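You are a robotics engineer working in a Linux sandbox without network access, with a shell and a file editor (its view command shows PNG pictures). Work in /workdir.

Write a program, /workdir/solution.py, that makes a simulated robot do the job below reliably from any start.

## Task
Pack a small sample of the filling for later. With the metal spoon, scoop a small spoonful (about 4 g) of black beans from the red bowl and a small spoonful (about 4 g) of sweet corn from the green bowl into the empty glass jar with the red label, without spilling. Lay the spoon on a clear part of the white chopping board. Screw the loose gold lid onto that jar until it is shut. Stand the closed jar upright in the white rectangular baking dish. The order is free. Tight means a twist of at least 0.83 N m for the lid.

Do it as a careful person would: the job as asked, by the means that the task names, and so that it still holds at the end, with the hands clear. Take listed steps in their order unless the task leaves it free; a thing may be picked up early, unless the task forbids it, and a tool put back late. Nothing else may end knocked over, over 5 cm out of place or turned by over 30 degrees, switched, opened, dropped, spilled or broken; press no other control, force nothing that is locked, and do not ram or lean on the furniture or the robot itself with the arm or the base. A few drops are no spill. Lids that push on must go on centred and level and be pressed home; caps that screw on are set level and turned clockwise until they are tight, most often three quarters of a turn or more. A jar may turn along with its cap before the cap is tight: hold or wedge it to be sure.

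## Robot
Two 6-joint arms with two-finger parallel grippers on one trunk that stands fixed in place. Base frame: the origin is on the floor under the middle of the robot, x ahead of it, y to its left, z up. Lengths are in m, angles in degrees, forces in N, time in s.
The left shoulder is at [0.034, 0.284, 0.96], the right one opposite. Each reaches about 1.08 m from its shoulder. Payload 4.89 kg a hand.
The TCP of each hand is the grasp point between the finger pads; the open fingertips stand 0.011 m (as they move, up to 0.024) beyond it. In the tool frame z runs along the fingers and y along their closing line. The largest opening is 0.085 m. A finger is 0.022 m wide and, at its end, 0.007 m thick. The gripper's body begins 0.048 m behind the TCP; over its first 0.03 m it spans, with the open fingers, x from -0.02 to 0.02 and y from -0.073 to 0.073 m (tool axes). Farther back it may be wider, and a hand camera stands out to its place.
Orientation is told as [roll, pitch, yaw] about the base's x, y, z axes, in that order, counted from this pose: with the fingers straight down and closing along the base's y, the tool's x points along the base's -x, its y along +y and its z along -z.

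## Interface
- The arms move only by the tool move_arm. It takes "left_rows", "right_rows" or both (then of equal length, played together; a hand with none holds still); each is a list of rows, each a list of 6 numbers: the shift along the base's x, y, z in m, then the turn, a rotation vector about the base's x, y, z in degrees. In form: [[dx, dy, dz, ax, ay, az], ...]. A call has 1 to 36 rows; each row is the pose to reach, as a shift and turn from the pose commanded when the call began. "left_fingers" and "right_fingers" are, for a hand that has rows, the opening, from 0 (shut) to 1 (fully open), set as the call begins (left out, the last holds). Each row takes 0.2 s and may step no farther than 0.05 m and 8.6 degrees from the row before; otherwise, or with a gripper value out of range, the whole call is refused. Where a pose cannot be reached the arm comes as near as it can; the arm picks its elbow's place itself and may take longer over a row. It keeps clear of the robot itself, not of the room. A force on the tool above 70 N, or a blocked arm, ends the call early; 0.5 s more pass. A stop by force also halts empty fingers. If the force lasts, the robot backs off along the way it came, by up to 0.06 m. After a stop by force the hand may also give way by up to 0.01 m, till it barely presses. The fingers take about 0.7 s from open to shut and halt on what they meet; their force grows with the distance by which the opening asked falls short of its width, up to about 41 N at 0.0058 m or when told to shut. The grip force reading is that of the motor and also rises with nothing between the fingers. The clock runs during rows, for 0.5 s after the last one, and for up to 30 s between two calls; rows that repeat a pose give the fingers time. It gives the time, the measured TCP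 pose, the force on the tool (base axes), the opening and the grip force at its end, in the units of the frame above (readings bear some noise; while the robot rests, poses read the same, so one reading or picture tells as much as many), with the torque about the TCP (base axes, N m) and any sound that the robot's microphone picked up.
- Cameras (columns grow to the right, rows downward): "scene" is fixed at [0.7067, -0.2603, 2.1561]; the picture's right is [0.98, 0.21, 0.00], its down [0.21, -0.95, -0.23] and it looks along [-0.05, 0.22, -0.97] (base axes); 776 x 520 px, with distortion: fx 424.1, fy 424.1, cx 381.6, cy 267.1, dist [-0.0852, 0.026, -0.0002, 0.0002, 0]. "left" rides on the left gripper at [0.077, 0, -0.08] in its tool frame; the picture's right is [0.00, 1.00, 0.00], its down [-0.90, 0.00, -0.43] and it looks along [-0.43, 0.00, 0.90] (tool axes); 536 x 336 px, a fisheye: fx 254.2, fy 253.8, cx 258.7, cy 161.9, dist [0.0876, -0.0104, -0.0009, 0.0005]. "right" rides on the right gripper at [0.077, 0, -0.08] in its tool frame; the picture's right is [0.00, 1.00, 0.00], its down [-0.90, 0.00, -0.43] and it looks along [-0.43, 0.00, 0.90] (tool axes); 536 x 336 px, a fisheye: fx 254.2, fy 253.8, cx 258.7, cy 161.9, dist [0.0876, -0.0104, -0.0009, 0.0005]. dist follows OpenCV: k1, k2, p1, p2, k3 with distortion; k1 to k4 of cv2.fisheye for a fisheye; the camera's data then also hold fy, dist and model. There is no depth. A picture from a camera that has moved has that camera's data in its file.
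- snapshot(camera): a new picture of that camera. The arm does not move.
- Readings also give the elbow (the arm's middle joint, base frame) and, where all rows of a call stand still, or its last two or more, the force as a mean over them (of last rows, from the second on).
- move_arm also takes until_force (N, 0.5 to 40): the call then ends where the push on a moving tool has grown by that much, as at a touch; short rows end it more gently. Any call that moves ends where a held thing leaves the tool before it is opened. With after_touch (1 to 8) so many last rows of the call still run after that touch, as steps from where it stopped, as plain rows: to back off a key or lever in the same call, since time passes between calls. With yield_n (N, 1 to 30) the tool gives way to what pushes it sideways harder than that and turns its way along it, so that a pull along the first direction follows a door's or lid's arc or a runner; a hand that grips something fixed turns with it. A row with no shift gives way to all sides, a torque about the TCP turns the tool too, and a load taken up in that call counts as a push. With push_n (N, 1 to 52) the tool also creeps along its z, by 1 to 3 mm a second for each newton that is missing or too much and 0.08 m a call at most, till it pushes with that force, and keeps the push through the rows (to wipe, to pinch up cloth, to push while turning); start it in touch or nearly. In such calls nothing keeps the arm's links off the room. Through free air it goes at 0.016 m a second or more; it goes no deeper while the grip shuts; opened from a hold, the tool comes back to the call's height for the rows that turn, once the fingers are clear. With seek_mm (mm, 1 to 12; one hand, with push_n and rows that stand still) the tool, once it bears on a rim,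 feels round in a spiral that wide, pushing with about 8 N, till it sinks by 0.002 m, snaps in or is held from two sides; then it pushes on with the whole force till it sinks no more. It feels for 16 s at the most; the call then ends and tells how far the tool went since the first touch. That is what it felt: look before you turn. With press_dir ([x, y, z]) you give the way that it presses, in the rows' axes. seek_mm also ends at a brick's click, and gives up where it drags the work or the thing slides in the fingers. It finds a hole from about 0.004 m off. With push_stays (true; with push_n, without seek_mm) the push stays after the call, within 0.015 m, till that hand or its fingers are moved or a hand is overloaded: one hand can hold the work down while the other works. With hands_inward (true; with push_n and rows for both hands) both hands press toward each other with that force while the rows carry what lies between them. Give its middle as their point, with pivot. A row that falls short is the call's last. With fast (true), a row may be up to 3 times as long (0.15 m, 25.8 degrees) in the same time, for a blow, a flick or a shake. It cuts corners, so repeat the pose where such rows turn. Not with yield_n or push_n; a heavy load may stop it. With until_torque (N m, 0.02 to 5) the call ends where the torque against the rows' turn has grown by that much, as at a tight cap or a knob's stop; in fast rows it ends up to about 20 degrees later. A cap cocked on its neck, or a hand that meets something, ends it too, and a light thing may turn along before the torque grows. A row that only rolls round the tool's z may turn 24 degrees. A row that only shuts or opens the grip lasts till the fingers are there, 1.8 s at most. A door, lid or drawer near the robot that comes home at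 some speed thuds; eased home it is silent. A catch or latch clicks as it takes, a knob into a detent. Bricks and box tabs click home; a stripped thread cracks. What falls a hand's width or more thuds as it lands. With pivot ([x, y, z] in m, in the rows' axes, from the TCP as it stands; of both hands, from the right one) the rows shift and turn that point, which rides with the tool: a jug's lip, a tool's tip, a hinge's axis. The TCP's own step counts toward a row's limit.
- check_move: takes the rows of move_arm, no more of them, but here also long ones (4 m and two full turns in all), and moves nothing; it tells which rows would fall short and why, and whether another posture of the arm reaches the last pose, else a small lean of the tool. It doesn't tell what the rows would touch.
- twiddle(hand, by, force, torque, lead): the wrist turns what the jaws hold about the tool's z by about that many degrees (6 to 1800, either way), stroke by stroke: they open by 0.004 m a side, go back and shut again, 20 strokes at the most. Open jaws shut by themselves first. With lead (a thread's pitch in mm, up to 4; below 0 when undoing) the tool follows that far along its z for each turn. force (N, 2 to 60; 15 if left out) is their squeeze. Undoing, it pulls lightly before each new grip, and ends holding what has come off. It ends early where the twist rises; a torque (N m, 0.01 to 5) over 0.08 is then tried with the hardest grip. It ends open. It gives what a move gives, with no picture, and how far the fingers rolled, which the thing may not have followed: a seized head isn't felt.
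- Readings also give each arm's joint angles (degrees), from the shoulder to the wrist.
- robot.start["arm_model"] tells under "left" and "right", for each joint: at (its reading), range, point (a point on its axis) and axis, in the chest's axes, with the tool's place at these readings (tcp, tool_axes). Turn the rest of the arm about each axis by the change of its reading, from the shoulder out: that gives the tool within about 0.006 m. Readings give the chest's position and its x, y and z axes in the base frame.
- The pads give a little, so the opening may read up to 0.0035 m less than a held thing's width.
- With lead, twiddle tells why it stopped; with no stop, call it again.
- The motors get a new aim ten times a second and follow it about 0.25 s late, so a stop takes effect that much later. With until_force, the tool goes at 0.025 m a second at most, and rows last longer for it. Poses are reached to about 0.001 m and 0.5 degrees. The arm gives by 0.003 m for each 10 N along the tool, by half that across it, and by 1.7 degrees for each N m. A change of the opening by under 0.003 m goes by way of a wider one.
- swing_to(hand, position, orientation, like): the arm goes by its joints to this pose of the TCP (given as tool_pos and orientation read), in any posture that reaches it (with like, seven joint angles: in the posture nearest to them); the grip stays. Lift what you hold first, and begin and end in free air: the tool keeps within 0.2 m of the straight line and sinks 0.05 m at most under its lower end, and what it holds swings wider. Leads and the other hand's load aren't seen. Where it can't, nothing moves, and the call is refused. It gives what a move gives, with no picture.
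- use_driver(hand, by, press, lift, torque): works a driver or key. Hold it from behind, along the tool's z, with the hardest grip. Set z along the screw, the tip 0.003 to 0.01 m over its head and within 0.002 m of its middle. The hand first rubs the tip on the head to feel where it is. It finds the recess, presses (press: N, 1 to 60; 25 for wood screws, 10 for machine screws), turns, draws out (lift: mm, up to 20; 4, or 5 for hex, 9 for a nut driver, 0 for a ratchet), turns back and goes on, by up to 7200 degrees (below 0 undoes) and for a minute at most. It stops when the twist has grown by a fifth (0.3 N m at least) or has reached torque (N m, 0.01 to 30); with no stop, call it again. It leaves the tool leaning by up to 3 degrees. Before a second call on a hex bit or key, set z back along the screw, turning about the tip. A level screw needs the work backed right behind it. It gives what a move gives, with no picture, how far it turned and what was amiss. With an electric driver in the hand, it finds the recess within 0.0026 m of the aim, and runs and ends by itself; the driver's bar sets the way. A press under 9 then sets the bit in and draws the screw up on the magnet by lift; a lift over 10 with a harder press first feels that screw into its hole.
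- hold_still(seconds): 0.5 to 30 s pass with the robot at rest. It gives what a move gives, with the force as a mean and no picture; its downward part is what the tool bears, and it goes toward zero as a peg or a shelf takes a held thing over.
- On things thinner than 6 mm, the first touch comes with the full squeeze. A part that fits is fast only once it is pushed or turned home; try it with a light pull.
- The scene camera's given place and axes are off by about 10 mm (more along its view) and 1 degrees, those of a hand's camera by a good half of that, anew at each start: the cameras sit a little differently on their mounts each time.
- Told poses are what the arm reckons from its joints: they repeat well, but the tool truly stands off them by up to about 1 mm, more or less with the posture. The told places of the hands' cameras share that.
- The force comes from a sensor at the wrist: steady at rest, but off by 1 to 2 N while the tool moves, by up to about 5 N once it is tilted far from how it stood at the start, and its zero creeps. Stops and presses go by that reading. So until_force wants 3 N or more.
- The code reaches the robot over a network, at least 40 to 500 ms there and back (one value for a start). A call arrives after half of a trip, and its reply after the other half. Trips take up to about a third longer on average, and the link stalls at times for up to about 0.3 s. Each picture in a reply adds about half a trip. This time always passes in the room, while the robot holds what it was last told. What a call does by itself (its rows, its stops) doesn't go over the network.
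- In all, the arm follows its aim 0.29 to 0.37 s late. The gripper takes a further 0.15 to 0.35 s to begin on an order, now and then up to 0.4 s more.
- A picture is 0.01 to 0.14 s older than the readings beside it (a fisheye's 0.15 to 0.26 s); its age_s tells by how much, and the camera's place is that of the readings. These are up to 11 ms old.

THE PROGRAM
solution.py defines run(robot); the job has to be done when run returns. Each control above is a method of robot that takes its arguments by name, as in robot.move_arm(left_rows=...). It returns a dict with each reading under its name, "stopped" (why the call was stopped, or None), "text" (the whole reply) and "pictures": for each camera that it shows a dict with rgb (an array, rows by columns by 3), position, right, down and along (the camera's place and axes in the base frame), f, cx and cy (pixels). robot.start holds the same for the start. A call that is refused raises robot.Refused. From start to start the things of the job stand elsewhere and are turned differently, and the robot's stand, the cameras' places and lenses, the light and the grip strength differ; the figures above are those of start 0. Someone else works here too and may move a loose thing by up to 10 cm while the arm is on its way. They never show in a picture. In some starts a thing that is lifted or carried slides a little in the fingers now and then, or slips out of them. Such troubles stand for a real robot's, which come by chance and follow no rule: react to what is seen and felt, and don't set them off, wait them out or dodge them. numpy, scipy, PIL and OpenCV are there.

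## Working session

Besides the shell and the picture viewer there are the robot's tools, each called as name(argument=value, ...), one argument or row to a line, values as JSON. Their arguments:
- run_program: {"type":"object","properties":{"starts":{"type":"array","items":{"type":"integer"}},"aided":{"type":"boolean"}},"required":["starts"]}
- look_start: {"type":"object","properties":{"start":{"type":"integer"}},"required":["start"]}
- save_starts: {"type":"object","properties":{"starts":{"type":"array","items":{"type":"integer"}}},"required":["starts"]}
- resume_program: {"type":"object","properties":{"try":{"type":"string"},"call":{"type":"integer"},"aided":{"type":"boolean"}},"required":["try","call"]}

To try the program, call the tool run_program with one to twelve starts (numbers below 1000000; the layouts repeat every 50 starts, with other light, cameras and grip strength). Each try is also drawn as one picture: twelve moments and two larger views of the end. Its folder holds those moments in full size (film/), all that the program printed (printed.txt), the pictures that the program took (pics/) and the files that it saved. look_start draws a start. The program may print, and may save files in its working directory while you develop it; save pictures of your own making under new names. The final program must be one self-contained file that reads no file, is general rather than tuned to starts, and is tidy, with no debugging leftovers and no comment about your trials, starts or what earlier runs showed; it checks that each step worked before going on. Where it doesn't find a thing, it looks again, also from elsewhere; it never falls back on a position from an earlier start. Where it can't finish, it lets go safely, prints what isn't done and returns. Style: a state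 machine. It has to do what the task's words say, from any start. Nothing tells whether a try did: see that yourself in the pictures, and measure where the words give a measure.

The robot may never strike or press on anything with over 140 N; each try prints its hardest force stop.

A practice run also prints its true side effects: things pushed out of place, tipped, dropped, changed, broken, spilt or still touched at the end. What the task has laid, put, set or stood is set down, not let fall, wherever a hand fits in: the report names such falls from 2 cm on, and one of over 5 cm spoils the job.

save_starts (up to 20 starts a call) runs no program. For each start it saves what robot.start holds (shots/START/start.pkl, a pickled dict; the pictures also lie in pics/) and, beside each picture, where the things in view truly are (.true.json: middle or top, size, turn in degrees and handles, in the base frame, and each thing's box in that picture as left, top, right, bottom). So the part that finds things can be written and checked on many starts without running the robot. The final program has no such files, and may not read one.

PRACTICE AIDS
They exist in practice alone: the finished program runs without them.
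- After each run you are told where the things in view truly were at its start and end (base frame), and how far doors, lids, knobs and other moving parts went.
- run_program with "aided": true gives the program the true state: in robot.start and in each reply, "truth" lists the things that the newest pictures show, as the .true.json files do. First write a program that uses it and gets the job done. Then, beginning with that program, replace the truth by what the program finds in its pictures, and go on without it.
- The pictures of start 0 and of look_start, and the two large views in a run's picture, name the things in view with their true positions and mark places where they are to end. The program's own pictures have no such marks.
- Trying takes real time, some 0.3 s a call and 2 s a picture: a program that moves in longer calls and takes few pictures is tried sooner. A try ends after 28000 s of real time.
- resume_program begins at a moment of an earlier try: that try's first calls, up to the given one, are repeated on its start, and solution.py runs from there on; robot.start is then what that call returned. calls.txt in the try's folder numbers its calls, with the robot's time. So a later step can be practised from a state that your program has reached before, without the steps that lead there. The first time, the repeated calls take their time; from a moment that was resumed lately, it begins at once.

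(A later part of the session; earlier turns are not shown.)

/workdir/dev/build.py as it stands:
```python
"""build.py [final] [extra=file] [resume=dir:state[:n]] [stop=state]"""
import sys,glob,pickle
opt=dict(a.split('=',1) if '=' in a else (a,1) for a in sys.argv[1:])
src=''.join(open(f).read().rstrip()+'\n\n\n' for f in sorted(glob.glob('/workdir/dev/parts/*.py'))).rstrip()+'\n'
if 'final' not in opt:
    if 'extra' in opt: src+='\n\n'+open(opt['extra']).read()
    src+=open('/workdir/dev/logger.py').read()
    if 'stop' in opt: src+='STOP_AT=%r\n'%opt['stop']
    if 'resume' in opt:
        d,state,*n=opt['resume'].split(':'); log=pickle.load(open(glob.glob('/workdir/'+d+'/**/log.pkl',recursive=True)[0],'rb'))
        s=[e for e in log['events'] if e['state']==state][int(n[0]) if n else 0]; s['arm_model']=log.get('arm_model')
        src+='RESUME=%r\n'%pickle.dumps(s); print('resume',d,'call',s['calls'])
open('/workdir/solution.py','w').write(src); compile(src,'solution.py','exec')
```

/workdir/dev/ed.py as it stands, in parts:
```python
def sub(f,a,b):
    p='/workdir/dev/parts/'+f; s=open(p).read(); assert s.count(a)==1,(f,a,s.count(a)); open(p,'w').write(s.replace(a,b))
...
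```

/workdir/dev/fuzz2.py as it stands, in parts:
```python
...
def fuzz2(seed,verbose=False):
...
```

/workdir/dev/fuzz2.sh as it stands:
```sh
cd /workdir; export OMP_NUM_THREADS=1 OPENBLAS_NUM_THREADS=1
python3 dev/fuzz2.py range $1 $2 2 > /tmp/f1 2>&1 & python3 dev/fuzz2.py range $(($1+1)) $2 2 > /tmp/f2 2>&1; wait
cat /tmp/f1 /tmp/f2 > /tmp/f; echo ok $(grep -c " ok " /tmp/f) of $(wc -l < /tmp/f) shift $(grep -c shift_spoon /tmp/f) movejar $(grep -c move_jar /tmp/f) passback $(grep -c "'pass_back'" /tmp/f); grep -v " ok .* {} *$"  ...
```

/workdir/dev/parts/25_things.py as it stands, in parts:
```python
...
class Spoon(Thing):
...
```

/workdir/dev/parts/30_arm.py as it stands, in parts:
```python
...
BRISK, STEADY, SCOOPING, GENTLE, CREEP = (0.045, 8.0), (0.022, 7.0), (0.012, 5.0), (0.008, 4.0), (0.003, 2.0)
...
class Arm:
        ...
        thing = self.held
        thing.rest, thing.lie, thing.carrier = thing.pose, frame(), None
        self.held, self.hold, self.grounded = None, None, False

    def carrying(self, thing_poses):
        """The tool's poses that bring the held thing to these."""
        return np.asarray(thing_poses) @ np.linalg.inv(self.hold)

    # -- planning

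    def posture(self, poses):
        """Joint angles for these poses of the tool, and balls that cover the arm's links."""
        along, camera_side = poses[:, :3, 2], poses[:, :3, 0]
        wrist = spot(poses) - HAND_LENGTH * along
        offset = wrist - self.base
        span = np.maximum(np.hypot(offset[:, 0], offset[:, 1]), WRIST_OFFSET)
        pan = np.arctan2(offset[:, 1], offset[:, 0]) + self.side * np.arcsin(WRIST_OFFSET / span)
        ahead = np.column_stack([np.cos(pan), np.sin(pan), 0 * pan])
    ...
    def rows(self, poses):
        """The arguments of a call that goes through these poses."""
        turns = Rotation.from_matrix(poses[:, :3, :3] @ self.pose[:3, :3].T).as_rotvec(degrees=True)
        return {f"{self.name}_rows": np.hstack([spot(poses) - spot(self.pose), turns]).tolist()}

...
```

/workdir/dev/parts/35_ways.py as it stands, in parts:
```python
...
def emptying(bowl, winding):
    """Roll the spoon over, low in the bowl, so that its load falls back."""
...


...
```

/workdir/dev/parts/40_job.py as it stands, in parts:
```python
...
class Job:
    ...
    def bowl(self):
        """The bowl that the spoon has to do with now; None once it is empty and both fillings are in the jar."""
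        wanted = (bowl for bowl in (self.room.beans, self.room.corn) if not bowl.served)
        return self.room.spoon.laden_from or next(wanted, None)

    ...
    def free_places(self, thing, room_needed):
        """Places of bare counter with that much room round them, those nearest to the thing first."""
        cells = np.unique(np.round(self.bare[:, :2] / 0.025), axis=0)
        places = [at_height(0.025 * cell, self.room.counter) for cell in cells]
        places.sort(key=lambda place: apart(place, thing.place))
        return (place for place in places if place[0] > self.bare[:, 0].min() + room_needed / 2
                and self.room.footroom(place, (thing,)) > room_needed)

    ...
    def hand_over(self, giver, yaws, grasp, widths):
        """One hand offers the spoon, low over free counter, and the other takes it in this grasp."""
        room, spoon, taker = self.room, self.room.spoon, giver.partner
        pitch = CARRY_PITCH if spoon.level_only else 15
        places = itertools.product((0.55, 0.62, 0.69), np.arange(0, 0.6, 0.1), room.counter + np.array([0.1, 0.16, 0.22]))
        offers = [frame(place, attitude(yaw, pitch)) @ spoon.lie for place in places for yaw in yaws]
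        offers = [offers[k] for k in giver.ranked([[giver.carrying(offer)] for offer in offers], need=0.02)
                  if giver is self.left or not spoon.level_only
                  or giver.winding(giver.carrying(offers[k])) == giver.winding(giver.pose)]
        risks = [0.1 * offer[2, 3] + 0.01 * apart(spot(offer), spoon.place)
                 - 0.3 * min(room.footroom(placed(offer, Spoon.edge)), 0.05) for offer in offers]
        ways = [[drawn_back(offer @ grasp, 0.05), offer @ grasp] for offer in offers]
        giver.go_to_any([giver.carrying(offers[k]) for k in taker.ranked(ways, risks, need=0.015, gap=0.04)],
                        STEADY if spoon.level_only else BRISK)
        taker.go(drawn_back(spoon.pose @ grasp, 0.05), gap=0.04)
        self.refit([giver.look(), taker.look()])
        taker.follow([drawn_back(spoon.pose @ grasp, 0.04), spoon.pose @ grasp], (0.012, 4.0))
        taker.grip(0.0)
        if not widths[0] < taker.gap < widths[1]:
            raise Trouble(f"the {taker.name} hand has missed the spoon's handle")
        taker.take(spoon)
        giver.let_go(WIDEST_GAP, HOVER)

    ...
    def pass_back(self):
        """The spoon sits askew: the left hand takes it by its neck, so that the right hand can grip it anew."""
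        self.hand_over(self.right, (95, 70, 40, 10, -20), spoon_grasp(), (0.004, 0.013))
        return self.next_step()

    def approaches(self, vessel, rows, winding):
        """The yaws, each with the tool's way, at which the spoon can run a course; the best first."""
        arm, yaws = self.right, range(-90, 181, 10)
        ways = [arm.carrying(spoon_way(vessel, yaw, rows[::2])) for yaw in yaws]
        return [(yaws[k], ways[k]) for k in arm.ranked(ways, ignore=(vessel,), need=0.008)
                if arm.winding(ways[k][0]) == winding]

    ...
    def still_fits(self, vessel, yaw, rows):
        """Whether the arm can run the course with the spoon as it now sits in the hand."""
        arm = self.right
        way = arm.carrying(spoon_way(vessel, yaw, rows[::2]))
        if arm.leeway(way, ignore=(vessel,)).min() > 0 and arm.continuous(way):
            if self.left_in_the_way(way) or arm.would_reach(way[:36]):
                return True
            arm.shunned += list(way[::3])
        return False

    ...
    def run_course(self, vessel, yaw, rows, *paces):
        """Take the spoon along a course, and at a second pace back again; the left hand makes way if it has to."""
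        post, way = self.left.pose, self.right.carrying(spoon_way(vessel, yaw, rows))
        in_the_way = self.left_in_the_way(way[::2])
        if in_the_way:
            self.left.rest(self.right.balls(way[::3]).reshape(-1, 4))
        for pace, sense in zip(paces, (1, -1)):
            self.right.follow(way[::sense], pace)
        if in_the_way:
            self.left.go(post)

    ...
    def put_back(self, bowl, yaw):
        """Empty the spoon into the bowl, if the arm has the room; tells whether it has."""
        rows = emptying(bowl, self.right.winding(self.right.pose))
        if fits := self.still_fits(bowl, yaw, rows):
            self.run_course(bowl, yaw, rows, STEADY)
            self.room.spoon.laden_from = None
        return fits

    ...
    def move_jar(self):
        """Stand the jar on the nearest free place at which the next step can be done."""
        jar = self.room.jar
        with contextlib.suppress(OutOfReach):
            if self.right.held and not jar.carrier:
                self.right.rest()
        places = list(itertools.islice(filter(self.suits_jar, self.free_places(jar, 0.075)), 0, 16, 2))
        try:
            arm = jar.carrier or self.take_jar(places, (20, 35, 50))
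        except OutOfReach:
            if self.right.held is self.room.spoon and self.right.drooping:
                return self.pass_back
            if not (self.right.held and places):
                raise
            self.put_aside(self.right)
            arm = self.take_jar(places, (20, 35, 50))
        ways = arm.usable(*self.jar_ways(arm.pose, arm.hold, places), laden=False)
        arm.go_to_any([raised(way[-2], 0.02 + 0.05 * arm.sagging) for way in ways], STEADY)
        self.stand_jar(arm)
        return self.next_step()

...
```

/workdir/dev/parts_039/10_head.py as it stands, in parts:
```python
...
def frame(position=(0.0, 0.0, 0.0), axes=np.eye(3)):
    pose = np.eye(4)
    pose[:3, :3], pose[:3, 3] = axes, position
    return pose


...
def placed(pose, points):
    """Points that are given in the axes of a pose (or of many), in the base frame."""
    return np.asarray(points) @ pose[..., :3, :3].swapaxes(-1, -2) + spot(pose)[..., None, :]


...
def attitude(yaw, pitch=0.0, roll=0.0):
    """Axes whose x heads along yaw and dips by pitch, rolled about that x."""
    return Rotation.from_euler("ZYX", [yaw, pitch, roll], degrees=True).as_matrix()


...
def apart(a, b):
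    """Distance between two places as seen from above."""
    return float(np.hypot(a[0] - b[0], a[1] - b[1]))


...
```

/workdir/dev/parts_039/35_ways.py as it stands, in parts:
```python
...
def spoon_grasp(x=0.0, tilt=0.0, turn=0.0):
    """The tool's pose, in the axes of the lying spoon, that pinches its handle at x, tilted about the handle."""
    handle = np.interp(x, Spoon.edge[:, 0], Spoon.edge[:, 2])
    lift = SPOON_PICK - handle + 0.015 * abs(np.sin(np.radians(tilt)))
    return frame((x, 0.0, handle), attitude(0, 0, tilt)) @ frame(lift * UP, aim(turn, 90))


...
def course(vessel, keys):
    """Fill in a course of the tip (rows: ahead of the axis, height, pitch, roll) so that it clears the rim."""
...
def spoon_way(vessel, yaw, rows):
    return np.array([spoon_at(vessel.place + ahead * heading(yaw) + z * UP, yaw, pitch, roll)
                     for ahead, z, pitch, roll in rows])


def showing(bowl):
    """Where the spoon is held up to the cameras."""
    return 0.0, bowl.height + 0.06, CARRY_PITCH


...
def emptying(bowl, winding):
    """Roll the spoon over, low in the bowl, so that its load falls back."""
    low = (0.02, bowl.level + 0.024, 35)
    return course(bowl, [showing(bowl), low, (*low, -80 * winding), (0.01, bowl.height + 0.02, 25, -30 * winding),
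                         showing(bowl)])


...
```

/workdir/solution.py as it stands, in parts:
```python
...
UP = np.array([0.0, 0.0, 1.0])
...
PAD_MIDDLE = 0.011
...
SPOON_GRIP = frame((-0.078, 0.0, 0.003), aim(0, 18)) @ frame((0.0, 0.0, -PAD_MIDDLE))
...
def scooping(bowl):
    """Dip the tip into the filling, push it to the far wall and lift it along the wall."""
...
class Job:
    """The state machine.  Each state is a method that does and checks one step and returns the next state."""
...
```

```bash
cd /workdir; cat dev/ed.py; cat > /tmp/e.py <<'EOF'
exec(open('/workdir/dev/ed.py').read())
sub('35_ways','''    low = (0.02, bowl.level + 0.024, 35)
    return course(bowl, [showing(bowl), low, (*low, -80 * winding), (0.01, bowl.height + 0.02, 25, -30 * winding),
                         showing(bowl)])
''','''    high, low = (0.005, bowl.height + 0.045, 12), (0.02, bowl.level + 0.024, 35)
    return course(bowl, [high, low, (*low, -80 * winding), (0.01, bowl.height + 0.02, 25, -30 * winding),
                         (*high, -12 * winding)])
''')
sub('40_job','''        places = itertools.product((0.55, 0.62, 0.69), np.arange(0, 0.6, 0.1), room.counter + np.array([0.1, 0.16, 0.22]))
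''','''        heights = room.counter + np.array([0.1, 0.16, 0.22])
        places = itertools.product((0.55, 0.62, 0.69), np.arange(0, 0.6, 0.1), heights)
''')
sub('40_job','''        self.hand_over(self.right, (95, 70, 40, 10, -20), spoon_grasp(), (0.004, 0.013))
''','''        spoon, bowl = self.room.spoon, self.room.spoon.laden_from
        if bowl and apart(placed(spoon.pose, [Spoon.tip])[0], bowl.place) < 0.02:
            self.put_back(bowl, spoon.yaw)
        self.hand_over(self.right, (95, 70, 40, 10, -20), spoon_grasp(), (0.004, 0.013))
''')
sub('40_job','''            self.run_course(bowl, yaw, rows, STEADY)
            self.room.spoon.laden_from = None
''','''            self.run_course(bowl, yaw, rows, STEADY)
            self.spoonful, self.room.spoon.laden_from = False, None
''')
EOF
sed -n 1,240p dev/parts/25_things.py
```

```text
def sub(f,a,b):
    p='/workdir/dev/parts/'+f; s=open(p).read(); assert s.count(a)==1,(f,a,s.count(a)); open(p,'w').write(s.replace(a,b))
def swap(f,first,last,new):
    """replace from the line that starts with first up to (not including) last"""
    p='/workdir/dev/parts/'+f; s=open(p).read(); assert s.count(first)==1,(first,s.count(first)); i=s.index(first); j=s.index(last,i+1); open(p,'w').write(s[:i]+new+s[j:])
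# ---------------------------------------------------------------- things

def circle(radius, height, count=32, half_arc=180):
    return np.array([radius * heading(yaw) + height * UP for yaw in np.linspace(-half_arc, half_arc, count + 1)])


def strokes(*lines, longest=0.012):
    """Lines through points, cut into short strokes: an array of pairs of points."""
    pieces = []
    for a, b in itertools.chain(*(zip(line, line[1:]) for line in map(np.asarray, lines))):
        cuts = np.linspace(a, b, int(np.ceil(np.linalg.norm(b - a) / longest)) + 1)
        pieces += zip(cuts, cuts[1:])
    return np.array(pieces)


def mirrored(line, *signs):
    return [np.asarray(line) * sign for sign in ((1, 1, 1),) + signs]


def dots(half_length, half_width, height, count=5):
    return np.array([(x, y, height) for x in np.linspace(-half_length, half_length, count)
                     for y in np.linspace(-half_width, half_width, count)])


def shifts(*reaches, step=0.0015):
    """Poses on a grid that reaches that far along x, y and z."""
    lines = [np.linspace(-reach, reach, 2 * round(reach / step) + 1) for reach in reaches]
    return np.array([frame(shift) for shift in itertools.product(*lines)])


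QUARTERS = ((1, -1, 1), (-1, 1, 1), (-1, -1, 1))


class Thing:
    """A thing on the counter or in a hand.  Its axes begin at the middle of its foot."""

    name = ""
    blocks = ()         # upright rounded boxes that cover it: half length, half width, rounding, height
    signs = ()          # what a picture shows of it: an edge or a tint, the strokes or points, a weight
    yaws = (0,)         # the turns in which it looks different
    lies = (frame(),)   # the ways in which it can lie, as poses in the level axes of its place
    plain = 0.75        # the likeness from which it counts as seen
    thinnest = 0.0      # a grip narrower than this has lost it
    level_only = False  # it may not be rolled over

    def __init__(self):
        self.rest, self.lie, self.carrier = None, frame(), None
        self.handled = False    # from then on it may also stand on the board or in the dish
        self.ruled_out = []     # places at which a close look has not found it

    def flanks(self, eye):
        """More signs, which depend on where the camera is (in the thing's axes)."""
        return []

    @contextlib.contextmanager
    def supposed_at(self, place):
        """For planning: meanwhile it counts as standing at this place."""
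        truly = self.rest, self.carrier
        self.rest, self.carrier = frame(place), None
        try:
            yield
        finally:
            self.rest, self.carrier = truly

    @property
    def pose(self):
        return self.carrier.pose @ self.carrier.hold if self.carrier else self.rest

    @property
    def place(self):
        return spot(self.pose)

    @property
    def yaw(self):
        return bearing(self.pose[:3, 0])


class Bowl(Thing):
    plain = 0.9

    def __init__(self, name, radius, height, tint, filling, piece, cover, trust):
        super().__init__()
        self.name, self.radius, self.height, self.filling = name, radius, height, filling
        self.piece = piece                  # the mass of one piece of the filling
        self.cover = cover                  # square mm of the spoon that a spoonful of the filling hides
        self.trust = trust                  # the share that a look into the jar has in judging what is in there
        self.mouth, self.level = radius - 0.004, height - 0.035
        self.depth = 0.005                  # how deep the next scoop goes
        self.poured, self.given = 0.0, 0.0  # how much of the filling has left the spoon, and is in the jar
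        self.blocks = [(0, 0, radius, height)]
        self.signs = [("edge", strokes(circle(radius - 0.0038, height, 40), circle(radius, height - 0.001, 40)), 1.0),
                      (tint, circle(radius - 0.0015, height), 0.3), (filling, dots(0.015, 0.015, height - 0.025), 0.3)]

    @property
    def served(self):
        return self.given > SPOONFUL - 0.8

    def weigh(self, spoon_pose, view):
        """The mass of the heap on the spoon."""
        return SPOONFUL * (load_on(spoon_pose, view, self.filling) / self.cover) ** 1.3


class Jar(Thing):
    name, radius, height, mouth = "jar", 0.0375, 0.158, 0.023
    label = (0.017, 0.092)      # the heights of its edges
    girth = 0.069               # a grip narrower than this no longer has it by the body
    blocks = [(0, 0, radius, 0.125), (0, 0, 0.031, 0.163)]
    balls = np.array([(0, 0, z, 0.038) for z in (0.038, 0.08, 0.125)]
                     + [(*point, 0.012) for point in circle(0.026, 0.012, 8)])
    signs = [("edge", strokes(circle(0.0244, height, 32), circle(0.0272, height - 0.001, 32)), 0.7),
             ("edge", strokes(circle(radius, label[1], 24)), 0.3), ("edge", strokes(circle(radius, label[0], 24)), 0.1),
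             ("red", circle(0.025, 0.07), 0.1)]
    plain, thinnest, level_only = 0.6, 0.045, True

    def flanks(self, eye):
        half_arc = np.degrees(np.arccos(min(self.radius / np.hypot(*eye[:2]), 0.9)))
        sides = [[self.radius * heading(yaw) + z * UP for z in self.label] for yaw in (-half_arc, half_arc)]
        arcs = np.array([circle(self.radius, z, 24, 0.85 * half_arc) for z in self.label])
        facing = attitude(bearing(eye)).T
        return [("edge", strokes(*sides) @ facing, 0.45), ("edge", strokes(*arcs) @ facing, 0.35),
                ("red", (arcs[1] - 0.0025 * UP) @ facing, 0.2), ("red", (arcs[1] + 0.006 * UP) @ facing, -0.1)]


class Lid(Thing):
    name, radius, height = "lid", 0.0305, 0.0145
    blocks = [(0, 0, radius, height)]
    balls = np.array([(*point, 0.008) for point in circle(0.023, 0.008, 8)])
    signs = [("edge", strokes(circle(0.0295, 0.0135)), 0.7), ("yellow", circle(0.026, height), 0.4),
             ("yellow", circle(0.038, 0.012), -0.4)]
    thinnest = 0.04

    def flanks(self, eye):
        return [("edge", strokes(circle(self.radius, 0.003, 16, 60)) @ attitude(bearing(eye)).T, 0.15)]


class Spoon(Thing):
    name, height = "spoon", 0.018
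    blocks = [(0.08, 0.004, 0.015, height)]
    balls = np.array([(-0.04, 0, 0.007, 0.007), (-0.01, 0, 0.012, 0.007), (0.02, 0, 0.016, 0.007),
                      (0.052, 0, 0.016, 0.016), (0.078, 0, 0.016, 0.016)])
    edge = np.array([(-0.0945, 0, 0.003), (-0.093, 0.004, 0.003), (-0.088, 0.006, 0.002), (-0.07, 0.006, 0.002),
                     (-0.05, 0.0052, 0.005), (-0.025, 0.0043, 0.009), (0, 0.0035, 0.0135), (0.025, 0.003, 0.017),
                     (0.031, 0.0035, 0.016), (0.035, 0.008, 0.0145), (0.04, 0.0135, 0.014), (0.046, 0.017, 0.014),
                     (0.053, 0.019, 0.014), (0.06, 0.0195, 0.014), (0.067, 0.019, 0.014), (0.074, 0.0172, 0.014),
                     (0.081, 0.0145, 0.014), (0.087, 0.011, 0.014), (0.092, 0.0062, 0.014), (0.0945, 0, 0.014)])
    tip = edge[-1]
    hub = np.array([0.064, 0.0, 0.038])     # the centre about which its bowl rocks
    underside = np.array([(0, 0), (-0.005, -0.006), (-0.015, -0.011), (-0.029, -0.014), (-0.045, -0.012),
                          (-0.055, -0.006), (-0.061, 0), (-0.07, 0.002), (-0.0945, -0.0015), (-0.145, -0.01),
                          (-0.175, -0.014), (-0.189, -0.013)])      # along and up, from the tip
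    outline = [("edge", strokes(*mirrored(edge[8:], (1, -1, 1)), longest=0.005), 0.9),
               ("edge", strokes(*mirrored(edge[:8], (1, -1, 1)), longest=0.013), 0.7)]
    hollow = dots(0.012, 0.01, 0.012, 3) + (0.06, 0, 0)
    signs = outline + [("grey", hollow, 0.3), ("white", hollow, -0.4), ("grey", edge[2:8] * (1, 0, 1), 0.15),
                       ("grey", np.concatenate(mirrored(edge[3:18] + (0, 0.01, 0), (1, -1, 1))), -0.15),
                       ("red", edge * (1, 0, 1), -0.7)]
    lies = [frame(neck * UP, attitude(0, pitch, roll)) @ frame(-0.0135 * UP)
            for neck, pitch, roll in ((0.0135, 0, 0), (0.0135, 0, 16), (0.0135, 0, -16), (0.0055, 3, 180))]
    yaws, plain, thinnest = range(0, 360, 4), 0.8, 0.0012
    laden_from = None       # the bowl of which it may hold something

    @property
    def level_only(self):
        return self.laden_from is not None


class Board(Thing):
    name, height, floor = "board", 0.009, 0.009
    blocks = [(0.19, 0.126, 0.01, height)]
    edge = [(0, 0.136, height), (0.19, 0.136, height), (0.2, 0.126, height), (0.2, 0, height)]
    signs = [("edge", strokes(*mirrored(edge, *QUARTERS), longest=0.02), 1.0),
             ("white", dots(0.18, 0.12, height, 7), 0.3)]
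    yaws, plain = range(0, 180, 3), 0.92


class Dish(Thing):
    name, height, floor = "dish", 0.06, 0.006
    blocks = [(0.115, 0.08, 0.025, height), (0.15, 0.04, 0.015, height)]
    edge = [(x, y, 0.06) for x, y in ((0, 0.104), (0.113, 0.104), (0.131, 0.096), (0.139, 0.078), (0.139, 0.062),
                                      (0.16, 0.048), (0.165, 0.038), (0.165, 0))]
    signs = [("edge", strokes(*mirrored(edge, *QUARTERS), longest=0.016), 1.0),
             ("white", dots(0.125, 0.09, height, 7), 0.3)]
    yaws, plain = range(0, 180, 3), 0.92


WORK_AREA = Chart((0.38, -0.58), (1.13, 0.8), 0.0025)
CLUTTER = 0.135         # beyond the work area, or right of all the job's things, others may stand this high
AISLE = 0.3             # the counter comes no nearer than this


class Room:
    """The counter and what is known to stand on it."""

    def __init__(self, counter):
        self.counter, self.right_end = counter, WORK_AREA.low[1]
        self.beans = Bowl("bean bowl", 0.062, 0.074, "red", "black", 0.5, 460, 0.8)
        self.corn = Bowl("corn bowl", 0.056, 0.072, "green", "yellow", 0.27, 545, 0.3)
        self.jar, self.lid, self.spoon, self.board, self.dish = Jar(), Lid(), Spoon(), Board(), Dish()
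        self.things = [self.board, self.dish, self.beans, self.corn, self.jar, self.lid, self.spoon]

    def _distances(self, points, ignore):
        """For each block of the things that stand here, how far the points are beside it and above it."""
        for thing in self.things:
            if thing.rest is None or thing.carrier or thing in ignore:
                continue
            local = (points - thing.place) @ thing.pose[:3, :3]
            for half_length, half_width, rounding, height in thing.blocks:
                beyond = np.maximum(np.abs(local[..., :2]) - (half_length, half_width), 0)
                yield np.hypot(beyond[..., 0], beyond[..., 1]) - rounding, local[..., 2] - height

    def footroom(self, points, ignore=()):
        """As seen from above, the least distance of the points from the things that stand here."""
        return min((beside.min() for beside, _ in self._distances(points, ignore)), default=1.0)

    def fence_in(self):
        """Take the free part of the counter to end just right of the things that have been found."""
        line = WORK_AREA.points(self.counter)[::8].swapaxes(0, 1)
        self.right_end = next(row[0, 1] for row in line if self.footroom(row) < 0.035)

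    def ground(self, thing, place):
        """The height at which the thing stands, if it stands at this place."""
        for tray in (self.board, self.dish):
            if thing.handled and self.footroom(place, [other for other in self.things if other is not tray]) < 0:
                return self.counter + tray.floor
        return self.counter

    def stand(self, thing):
        """Take it that a thing which has left the hand has come to rest below."""
        thing.rest = frame(at_height(thing.place, self.ground(thing, thing.place)), attitude(thing.yaw))

    def clearance(self, balls, ignore=()):
        """For each set of balls, its least distance from the counter and the things that stand here."""
        x, y, height = balls[..., 0], balls[..., 1], balls[..., 2] - self.counter
        front, right, (back, left) = WORK_AREA.low[0], self.right_end, WORK_AREA.high
        unseen = np.maximum(np.minimum(np.minimum(left - y, y - right), back - x), front - x), height - CLUTTER
        least = np.maximum(height, AISLE - x)
        for beside, above in [unseen, *self._distances(balls[..., :3], ignore)]:
            outside = np.hypot(np.maximum(beside, 0), np.maximum(above, 0))
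            least = np.minimum(least, outside + np.minimum(np.maximum(beside, above), 0))
        return (least - balls[..., 3]).min(-1)
```

```bash
cd /workdir; sed -i "s/sub('35_ways'/sub('35_ways.py'/; s/sub('40_job'/sub('40_job.py'/" /tmp/e.py; python3 /tmp/e.py; python3 dev/build.py final; awk 'length>120' solution.py; export OMP_NUM_THREADS=1 OPENBLAS_NUM_THREADS=1; (timeout 250 python3 dev/fuzz2.py L27.2 4003 L27.1 L27.3 > /tmp/o1 2>&1 & V=1 timeout 250 python3 dev/fuzz2.py 4045 L23.1 L23.2 > /tmp/o2 2>&1; wait); cut -c1-600 /tmp/o1; tail -12 /tmp/o2 | cut -c1-800
```

```text
    ~~~~~~~~~~~~~~^^^^^^^^^^^^^^^^^^^^^^^^^^^^^^^^^^^^^^^^^^^^^^^^^^^^^^^^^^^^^^^^^^
  File "/workdir/dev/parts/40_job.py", line 277, in hand_over
    giver.go_to_any([giver.carrying(offers[k]) for k in taker.ranked(ways, risks, need=0.015, gap=0.04)],
    ~~~~~~~~~~~~~~~^^^^^^^^^^^^^^^^^^^^^^^^^^^^^^^^^^^^^^^^^^^^^^^^^^^^^^^^^^^^^^^^^^^^^^^^^^^^^^^^^^^^^^
                    STEADY if spoon.level_only else BRISK)
                    ^^^^^^^^^^^^^^^^^^^^^^^^^^^^^^^^^^^^^^
  File "/workdir/dev/parts/30_arm.py", line 351, in go_to_any
    raise OutOfReach(f"the {self.name} hand finds no place that it can get to")
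fuzz.OutOfReach: the right hand finds no place that it can get to
4045 FAIL slides | moved None {'pass_back': 25, 'start_afresh': 11} slow 1/12 {'pass_back: the right hand finds no place that it can get to': 23, 'Not done: a spoonful from the corn bowl, spoon on the board,': 1} | spoon 0.53 0.40 beans 0.48 0.04 corn 0.61 -0.20 jar 0.66 -0.00 lid 0.50 -0.30 dish 0.84 0.28 survey pick_spoon pass_spoon scoop pour scoop scoop pass_back pass_spoon scoop scoop pour pour pass_back recover pour pass_back recover start_afresh pass_back recover pour pass_back recover start_afresh pass_back recover pour pass_back recover start_afresh pass_back recover pour pass_back recover start_afresh pass_back recover pour pass_back recover start_afresh pass_back recover pour pass_back recover start_afresh pass_back recover pour pass_back recover start_afresh pass_back recover p
L23.1 ok slides | moved None {} slow 1/6 {} | spoon 0.51 0.49 beans 0.71 0.11 corn 0.49 0.03 jar 0.57 -0.13 lid 0.55 -0.25 dish 0.94 0.29 survey pick_spoon pass_spoon scoop pour scoop pour lay_spoon hold_jar pick_lid set_lid tighten grip_jar carry_jar
L23.2 ok slides | moved None {'pass_back': 1} slow 1/8 {} | spoon 0.51 0.49 beans 0.71 0.11 corn 0.49 0.03 jar 0.57 -0.13 lid 0.55 -0.25 dish 0.94 0.29 survey pick_spoon pass_spoon scoop pour scoop pass_back pass_spoon scoop pour lay_spoon hold_jar pick_lid set_lid tighten grip_jar carry_jar
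```

```bash
cd /workdir; cat /tmp/o1 | cut -c1-500; pgrep -af fuzz2
```

```text
(no output)
```

```bash
cd /workdir; export OMP_NUM_THREADS=1 OPENBLAS_NUM_THREADS=1; time timeout 250 python3 dev/fuzz2.py L27.2 4003 2>&1 | cut -c1-500; cat /tmp/o1; free -m
```

```text
               total        used        free      shared  buff/cache   available
Mem:            3984         353        3649          13         211        3631
Swap:              0           0           0
real	4m10.009s
user	4m7.318s
sys	0m2.162s
```

```bash
cd /workdir; cat > /tmp/e.py <<'EOF'
exec(open('/workdir/dev/ed.py').read())
sub('40_job.py','''    def approaches(self, vessel, rows, winding):
        """The yaws, each with the tool's way, at which the spoon can run a course; the best first."""
        arm, yaws = self.right, range(-90, 181, 10)
        ways = [arm.carrying(spoon_way(vessel, yaw, rows[::2])) for yaw in yaws]
''','''    def approaches(self, vessel, rows, winding):
        """The yaws, each with the tool's way, at which the spoon can run a course; the best first."""
        arm, yaws = self.right, range(-90, 181, 10)
        ways = [arm.spooning(spoon_way(vessel, yaw, rows[::2])) for yaw in yaws]
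''')
sub('40_job.py','way = arm.carrying(spoon_way(vessel, yaw, rows[::2]))','way = arm.spooning(spoon_way(vessel, yaw, rows[::2]))')
sub('40_job.py','self.right.carrying(spoon_way(vessel, yaw, rows))','self.right.spooning(spoon_way(vessel, yaw, rows))')
sub('30_arm.py','''    # -- planning
''','''    def spooning(self, spoon_poses):
        """The same for the spoon; if it droops, it banks a little where the wrist could not keep it level."""
        rolls = self.posture(self.carrying(spoon_poses))[0][:, 5]
        banks = -np.sign(rolls) * np.clip(np.abs(rolls) - 167, 0, np.clip(self.drift - 3, 0, 8))
        about_tip = [frame(Spoon.tip, attitude(0, 0, bank)) @ frame(-Spoon.tip) for bank in banks]
        return self.carrying(spoon_poses @ np.array(about_tip))

    # -- planning
''')
sub('40_job.py','''        places = list(itertools.islice(filter(self.suits_jar, self.free_places(jar, 0.075)), 0, 16, 2))
''','''        spread = itertools.islice(self.free_places(jar, 0.075), 0, None, 3)
        places = list(itertools.islice(filter(self.suits_jar, spread), 7))
''')
EOF
python3 /tmp/e.py; python3 dev/build.py final; export OMP_NUM_THREADS=1 OPENBLAS_NUM_THREADS=1; S=L27.2 python3 /tmp/dbg2.py > /tmp/o1 2>&1 & S=4045 python3 /tmp/dbg2.py > /tmp/o2 2>&1; wait; cut -c1-200 /tmp/o1 /tmp/o2; sed -n 1,123p dev/parts/10_head.py
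```

```text
survey 1.3  False False
pick_spoon 0.1  False False
pass_spoon 0.5 drift 0.0 False False
scoop 1.2 drift 10.7 True False
scoop 0.1 drift 10.7 True False
pass_back 1.1  False False
pass_spoon 0.4 drift 0.0 False False
scoop 1.3 drift 2.9 True True
pour 0.3 drift 8.4 True True
pour 0.2 drift 8.4 True True
move_jar 11.5 drift 8.4 True True
pour 0.9 drift 8.9 False False
scoop 0.5 drift 8.9 False False
pass_back 1.0  False False
pass_spoon 0.4 drift 0.0 False False
scoop 0.7 drift 3.7 True True
pour 0.5 drift 9.0 False False
lay_spoon 1.0  False False
hold_jar 0.4  False False
pick_lid 0.2  False False
set_lid 0.2  False False
tighten 0.1  False False
Timeout (0:00:25)!
Thread 0x00007f0600e9e780 (most recent call first):
  File "/workdir/dev/parts/30_arm.py", line 165 in posture
  File "/workdir/dev/parts/30_arm.py", line 211 in leeway
  File "/workdir/dev/parts/40_job.py", line 515 in <genexpr>
  File "/workdir/dev/parts/40_job.py", line 515 in <genexpr>
  File "/workdir/dev/parts/40_job.py", line 515 in take_jar
  File "/workdir/dev/parts/40_job.py", line 685 in grip_jar
  File "<string>", line 53 in g
  File "/tmp/dbg2.py", line 10 in run_
  File "<string>", line 60 in fuzz2
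  File "/tmp/dbg2.py", line 15 in <module>
survey 1.3  False False
pick_spoon 0.1  False False
pass_spoon 0.5 drift 0.0 False False
scoop 0.8 drift 1.9 True True
pour 0.5 drift 5.4 False False
scoop 1.0 drift 12.3 False False
scoop 0.5 drift 12.3 False False
pass_back 1.1  False False
pass_spoon 0.4 drift 0.0 False False
scoop 0.8 drift 5.8 False False
scoop 1.1 drift 11.1 True True
pour 1.2 drift 20.7 False False
pass_back 0.5  False False
pass_spoon 0.4 drift 0.0 False False
lay_spoon 1.3  False False
hold_jar 0.4  False False
pick_lid 0.2  False False
set_lid 0.1  False False
tighten 0.1  False False
grip_jar 0.4  False False
carry_jar 0.8  False False
4045 ok slides | moved None {'pass_back': 2} slow 1/14 {}  
"""Spoon beans and corn into a jar, lay the spoon on the board, shut the jar, stand it in the dish.

The job is a state machine (class Job).  Both hand cameras calibrate themselves on the
pattern of the counter; every thing is found in their pictures and looked at again just
before it is used.  The left hand picks the spoon up and passes it to the right hand,
which scoops, pours and lays it down.  The left hand holds the jar while the right hand
screws the lid on.  Lengths are in m, angles in degrees, forces in N, masses in g.
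A pose is a 4 x 4 matrix in the base frame.
"""
import collections
import contextlib
import itertools
import time

import cv2
import numpy as np
from scipy import ndimage
from scipy.optimize import least_squares
from scipy.spatial.transform import Rotation, Slerp

UP = np.array([0.0, 0.0, 1.0])
FINGERS_DOWN = np.diag([-1.0, 1.0, -1.0])


class Trouble(Exception):
    """A step cannot be done as things stand."""


class OutOfReach(Trouble):
    """No pose or route keeps within the joints' ranges and clear of the room."""


class Lost(Trouble):
    """A thing is not where it was thought to be."""

    def __init__(self, thing, how):
        super().__init__(f"the {thing.name} {how}")
        self.thing = thing


# ---------------------------------------------------------------- geometry

def frame(position=(0.0, 0.0, 0.0), axes=np.eye(3)):
    pose = np.eye(4)
    pose[:3, :3], pose[:3, 3] = axes, position
    return pose


def spot(pose):
    return pose[..., :3, 3]


def placed(pose, points):
    """Points that are given in the axes of a pose (or of many), in the base frame."""
    return np.asarray(points) @ pose[..., :3, :3].swapaxes(-1, -2) + spot(pose)[..., None, :]


def shifted(pose, shift):
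    return frame(shift) @ pose


def raised(pose, height):
    return shifted(pose, height * UP)


def drawn_back(pose, distance):
    return pose @ frame((0.0, 0.0, -distance))


def attitude(yaw, pitch=0.0, roll=0.0):
    """Axes whose x heads along yaw and dips by pitch, rolled about that x."""
    return Rotation.from_euler("ZYX", [yaw, pitch, roll], degrees=True).as_matrix()


def aim(yaw, dip, roll=0.0):
    """Tool axes: the fingers head along yaw and dip; with no roll the camera is on top."""
    return attitude(yaw, dip, roll) @ np.array([[0.0, 0.0, 1.0], [0.0, -1.0, 0.0], [1.0, 0.0, 0.0]])


def heading(yaw):
    return np.array([np.cos(np.radians(yaw)), np.sin(np.radians(yaw)), 0.0])


def bearing(vector):
    return float(np.degrees(np.arctan2(vector[1], vector[0])))


def at_height(xy, z):
    return np.array([xy[0], xy[1], z], float)


def apart(a, b):
    """Distance between two places as seen from above."""
    return float(np.hypot(a[0] - b[0], a[1] - b[1]))


def strides(poses):
    """Lengths and turns of the steps between successive poses."""
    poses = np.asarray(poses)
    cosine = (np.einsum("nij,nij->n", poses[1:, :3, :3], poses[:-1, :3, :3]) - 1) / 2
    return np.linalg.norm(np.diff(spot(poses), axis=0), axis=1), np.degrees(np.arccos(np.clip(cosine, -1, 1)))


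def between(poses, marks, wanted):
    """Poses at the wanted marks, along a way that passes the given poses at their marks."""
    poses, wanted = np.asarray(poses), np.clip(wanted, marks[0], marks[-1])
    result = np.tile(np.eye(4), (len(wanted), 1, 1))
    result[:, :3, :3] = Slerp(marks, Rotation.from_matrix(poses[:, :3, :3]))(wanted).as_matrix()
    result[:, :3, 3] = np.column_stack([np.interp(wanted, marks, values) for values in spot(poses).T])
    return result


def paced(poses, step, swing):
    """Marks that count the steps along a way, where a step may be that long and turn that far."""
    lengths, turns = strides(poses)
    return np.r_[0.0, np.cumsum(np.maximum(lengths / step, turns / swing) + 1e-6)]


def subdivided(poses, step=0.015, swing=6.0):
    marks = paced(poses, step, swing)
    return between(poses, marks, np.union1d(marks, np.arange(0.0, marks[-1])))
```

```bash
cd /workdir; export OMP_NUM_THREADS=1 OPENBLAS_NUM_THREADS=1; cat > /tmp/dbg3.py <<'EOF'
import sys; sys.argv=['x']
exec(open('/workdir/dev/fuzz2.py').read())
rb=Dry(0); job=Job(rb); job.room.counter=0.91; arm=job.right
job.room.beans.rest=frame((0.62,0.03,0.91)); arm.held=job.room.spoon; job.room.spoon.carrier=arm
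pads=frame(PAD_MIDDLE*UP)
for d in (0,9):
    H=np.linalg.inv(SPOON_GRIP); c=frame(np.linalg.inv(H)[:3]@np.r_[PAD_MIDDLE*UP,1]); arm.hold=H@c@frame(axes=attitude(0,d,0))@np.linalg.inv(c)
    for yaw in (0,20,30,60,70):
        w=spoon_way(job.room.beans,yaw,scooping(job.room.beans)[[0,5]])
        _print(d,round(arm.drift,1),yaw,arm.posture(arm.carrying(w))[0][:,5].round(1),arm.posture(arm.spooning(w))[0][:,5].round(1),np.abs(placed(arm.spooning(w)@arm.hold,[Spoon.tip])-placed(w,[Spoon.tip])).max().round(5))
EOF
python3 /tmp/dbg3.py; python3 dev/build.py final; awk 'length>120' solution.py; (timeout 900 sh dev/fuzz2.sh 4000 4070 > /tmp/fz.txt 2>&1 &)
```

```text
0 0.0 0 [-152.8 -143.3] [-152.8 -143.3] 0.0
0 0.0 20 [-173.2 -170. ] [-173.2 -170. ] 0.0
0 0.0 30 [178.3 177.5] [178.3 177.5] 0.0
0 0.0 60 [140.8 132.8] [140.8 132.8] 0.0
0 0.0 70 [117.3 114.5] [117.3 114.5] 0.0
9 9.0 0 [-162.7 -148.2] [-162.7 -148.2] 0.0
9 9.0 20 [-175.9 -171.7] [-170.1 -167.3] 0.0
9 9.0 30 [179.  177.9] [173.2 172.3] 0.0
9 9.0 60 [152.7 136.5] [152.7 136.5] 0.0
9 9.0 70 [127.  115.5] [127.  115.5] 0.0
```

run_program(
  starts=[23,24,27,28],
)

```text
start 23: the program ran to its end; ended at 389 s after 153 calls; force stops 0; side effects: none; picture: runs/042_start23/film.png
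truly, at the start (base frame, m): spoon middle [0.513, 0.494, 0.919], turned 124.0 degrees; bean bowl middle [0.708, 0.11, 0.947], turned 136.0 degrees; sauce jar middle [0.573, -0.13, 0.989], turned 142.0 degrees; corn bowl middle [0.493, 0.029, 0.946], turned 3.0 degrees; chopping board top [0.91, -0.22, 0.919], turned -88.0 degrees; dish top [0.942, 0.295, 0.916], turned 84.0 degrees; lid middle [0.55, -0.25, 0.917], turned -90.0 degrees
truly, at the end (base frame, m): spoon middle [0.833, -0.195, 0.928], turned 77.0 degrees; bean bowl middle [0.708, 0.11, 0.947], turned 136.0 degrees; sauce jar middle [0.919, 0.298, 0.995], turned -123.0 degrees; corn bowl middle [0.493, 0.029, 0.946], turned 3.0 degrees; chopping board top [0.91, -0.22, 0.919], turned -88.0 degrees; lid middle [0.919, 0.298, 1.071], turned -128.0 degrees; baking dish middle [0.942, 0.295, 0.94], turned 84.0 degrees; jalapeno piece middle [0.937, -0.14, 0.923], turned -90.0 degrees; jalapeno piece middle [0.928, -0.153, 0.921], turned -82.0 degrees; jalapeno piece middle [0.922, -0.157, 0.922], turned -92.0 degrees; jalapeno piece middle [0.937, -0.159, 0.924], turned -90.0 degrees; jalapeno piece middle [0.908, -0.171, 0.922], turned -89.0 degrees; jalapeno piece middle [0.924, -0.176, 0.929], turned -86.0 degrees; jalapeno piece middle [0.927, -0.17, 0.922], turned -90.0 degrees; jalapeno piece middle [0.918, -0.173, 0.923], turned -90.0 degrees; jalapeno piece middle [0.916, -0.187, 0.925], turned -112.0 degrees
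truly, parts that move: top drawer unit drawer slides from 0 (shut) to 475 (open) mm: 0 at the start, 0 to 0 on the way, 0 at the end; gas range front left knob turns from 0 (shut) to 160 (open) degrees: 0 at the start, 0 to 0 on the way, 0 at the end; dial turns from 0 (shut) to 355 (open) degrees: 0 at the start, 0 to 0 on the way, 0 at the end

start 24: the program ran to its end; ended at 461 s after 188 calls; force stops 0; side effects: none; picture: runs/042_start24/film.png
truly, at the start (base frame, m): spoon middle [0.538, 0.549, 0.919], turned 167.0 degrees; bean bowl middle [0.449, 0.167, 0.947], turned -86.0 degrees; sauce jar middle [0.44, 0.002, 0.989], turned 153.0 degrees; corn bowl middle [0.624, -0.096, 0.946], turned 74.0 degrees; chopping board top [0.86, -0.22, 0.919], turned -88.0 degrees; dish top [0.791, 0.212, 0.916], turned 14.0 degrees; lid middle [0.5, -0.25, 0.917], turned -90.0 degrees
truly, at the end (base frame, m): spoon middle [0.78, -0.179, 0.928], turned 78.0 degrees; bean bowl middle [0.449, 0.167, 0.947], turned -86.0 degrees; sauce jar middle [0.753, 0.205, 0.995], turned 165.0 degrees; corn bowl middle [0.624, -0.096, 0.946], turned 74.0 degrees; chopping board top [0.86, -0.22, 0.919], turned -88.0 degrees; dish top [0.791, 0.212, 0.916], turned 14.0 degrees; lid middle [0.753, 0.205, 1.07], turned 101.0 degrees; baking dish middle [0.791, 0.212, 0.94], turned 14.0 degrees; jalapeno piece middle [0.85, -0.178, 0.928], turned -99.0 degrees; jalapeno piece middle [0.845, -0.181, 0.922], turned -94.0 degrees; jalapeno piece middle [0.858, -0.171, 0.922], turned -89.0 degrees; jalapeno piece middle [0.872, -0.156, 0.922], turned -92.0 degrees; jalapeno piece middle [0.833, -0.204, 0.922], turned -88.0 degrees; jalapeno piece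 middle [0.858, -0.181, 0.927], turned -87.0 degrees; jalapeno piece middle [0.849, -0.191, 0.926], turned -68.0 degrees; jalapeno piece middle [0.878, -0.153, 0.921], turned -82.0 degrees
truly, parts that move: kitchen scale tare button slides from 0 (shut) to 2 (open) mm: -0 at the start, -0 to -0 on the way, -0 at the end; top drawer unit drawer slides from 0 (shut) to 475 (open) mm: 0 at the start, 0 to 0 on the way, 0 at the end; second drawer unit drawer slides from 0 (shut) to 475 (open) mm: 0 at the start, 0 to 0 on the way, 0 at the end; gas range front left knob turns from 0 (shut) to 160 (open) degrees: 0 at the start, 0 to 0 on the way, 0 at the end; dial turns from 0 (shut) to 355 (open) degrees: 0 at the start, 0 to 0 on the way, 0 at the end

start 27: the program ran to its end; ended at 820 s after 303 calls; force stops 0; side effects: none; picture: runs/042_start27/film.png
truly, at the start (base frame, m): spoon middle [0.566, 0.419, 0.919], turned 152.0 degrees; bean bowl middle [0.617, 0.026, 0.947], turned -37.0 degrees; sauce jar middle [0.491, -0.195, 0.989], turned 17.0 degrees; corn bowl middle [0.668, -0.19, 0.946], turned -118.0 degrees; chopping board top [0.91, -0.27, 0.919], turned -88.0 degrees; dish top [0.924, 0.214, 0.916], turned -173.0 degrees; lid middle [0.55, -0.3, 0.917], turned -90.0 degrees
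truly, at the end (base frame, m): spoon middle [0.83, -0.231, 0.928], turned 78.0 degrees; bean bowl middle [0.617, 0.026, 0.947], turned -37.0 degrees; sauce jar middle [0.92, 0.234, 0.995], turned -48.0 degrees; corn bowl middle [0.668, -0.19, 0.946], turned -118.0 degrees; chopping board top [0.91, -0.27, 0.919], turned -88.0 degrees; dish top [0.924, 0.214, 0.916], turned -173.0 degrees; lid middle [0.92, 0.234, 1.071], turned -4.0 degrees; baking dish middle [0.924, 0.214, 0.94], turned -173.0 degrees; jalapeno piece middle [0.937, -0.19, 0.923], turned -90.0 degrees; jalapeno piece middle [0.922, -0.207, 0.922], turned -92.0 degrees; jalapeno piece middle [0.937, -0.209, 0.924], turned -90.0 degrees; jalapeno piece middle [0.908, -0.221, 0.922], turned -89.0 degrees; jalapeno piece middle [0.9, -0.228, 0.928], turned -99.0 degrees; jalapeno piece middle [0.924, -0.226, 0.929], turned -86.0 degrees; jalapeno piece middle [0.927, -0.22, 0.922], turned -90.0 degrees; jalapeno piece middle [0.918, -0.223, 0.923], turned -90.0 degrees
truly, parts that move: top drawer unit drawer slides from 0 (shut) to 475 (open) mm: 0 at the start, 0 to 0 on the way, 0 at the end; gas range front left knob turns from 0 (shut) to 160 (open) degrees: 0 at the start, 0 to 0 on the way, 0 at the end; gas range back left knob turns from 0 (shut) to 160 (open) degrees: 0 at the start, 0 to 0 on the way, 0 at the end; second drawer unit drawer slides from 0 (shut) to 475 (open) mm: 0 at the start, 0 to 0 on the way, 0 at the end; kitchen scale tare button slides from 0 (shut) to 2 (open) mm: -0 at the start, -0 to -0 on the way, -0 at the end; dial turns from 0 (shut) to 355 (open) degrees: 0 at the start, 0 to 0 on the way, 0 at the end
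scoop: the spoon has left the right hand
pass_back: the spoon has left the right hand

start 28: the program ran to its end; ended at 384 s after 145 calls; force stops 0; side effects: none; picture: runs/042_start28/film.png
truly, at the start (base frame, m): spoon middle [0.479, 0.315, 0.919], turned -104.0 degrees; bean bowl middle [0.475, 0.108, 0.947], turned 137.0 degrees; sauce jar middle [0.433, -0.129, 0.989], turned 85.0 degrees; corn bowl middle [0.616, -0.231, 0.946], turned -79.0 degrees; chopping board top [0.86, -0.32, 0.919], turned -88.0 degrees; dish top [0.796, 0.178, 0.916], turned 65.0 degrees; lid middle [0.5, -0.35, 0.917], turned -90.0 degrees; baking dish middle [0.796, 0.178, 0.94], turned 65.0 degrees
truly, at the end (base frame, m): spoon middle [0.782, -0.295, 0.928], turned 77.0 degrees; bean bowl middle [0.475, 0.108, 0.947], turned 137.0 degrees; sauce jar middle [0.781, 0.186, 0.995], turned 92.0 degrees; corn bowl middle [0.616, -0.231, 0.946], turned -79.0 degrees; chopping board top [0.86, -0.32, 0.919], turned -88.0 degrees; lid middle [0.781, 0.186, 1.07], turned 88.0 degrees; baking dish middle [0.796, 0.178, 0.94], turned 65.0 degrees; jalapeno piece middle [0.887, -0.24, 0.923], turned -90.0 degrees; jalapeno piece middle [0.858, -0.271, 0.922], turned -89.0 degrees; jalapeno piece middle [0.887, -0.258, 0.924], turned -90.0 degrees; jalapeno piece middle [0.868, -0.273, 0.923], turned -90.0 degrees; chopping board middle [0.86, -0.3, 0.914], turned -88.0 degrees; jalapeno piece middle [0.862, -0.321, 0.928], turned -99.0 degrees; jalapeno piece middle [0.821, -0.361, 0.928], turned -113.0 degrees; jalapeno piece middle [0.833, -0.365, 0.932], turned -87.0 degrees; jalapeno piece middle [0.842, -0.377, 0.923], turned -90.0 degrees
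truly, parts that move: top drawer unit drawer slides from 0 (shut) to 475 (open) mm: 0 at the start, 0 to 0 on the way, 0 at the end; second drawer unit drawer slides from 0 (shut) to 475 (open) mm: 0 at the start, 0 to 0 on the way, 0 at the end; dial turns from 0 (shut) to 355 (open) degrees: 0 at the start, 0 to 0 on the way, 0 at the end
```

```bash
cd /workdir; cat /tmp/fz.txt | cut -c1-260 | grep -v " ok " ; pgrep -af fuzz; ls -la --time-style=full-iso runs/042_start2*/film.png; python3 dev/injar.py runs/042_start23 runs/042_start24 runs/042_start27 runs/042_start28
```

```text
ok 70 of 70 shift 0 movejar 10 passback 26
-rw-r--r-- 1 agent agent 2015989 1970-01-01 00:00:00.000000000 +0000 runs/042_start23/film.png
-rw-r--r-- 1 agent agent 1912507 1970-01-01 00:00:00.000000000 +0000 runs/042_start24/film.png
-rw-r--r-- 1 agent agent 1891874 1970-01-01 00:00:00.000000000 +0000 runs/042_start27/film.png
-rw-r--r-- 1 agent agent 2008963 1970-01-01 00:00:00.000000000 +0000 runs/042_start28/film.png
```

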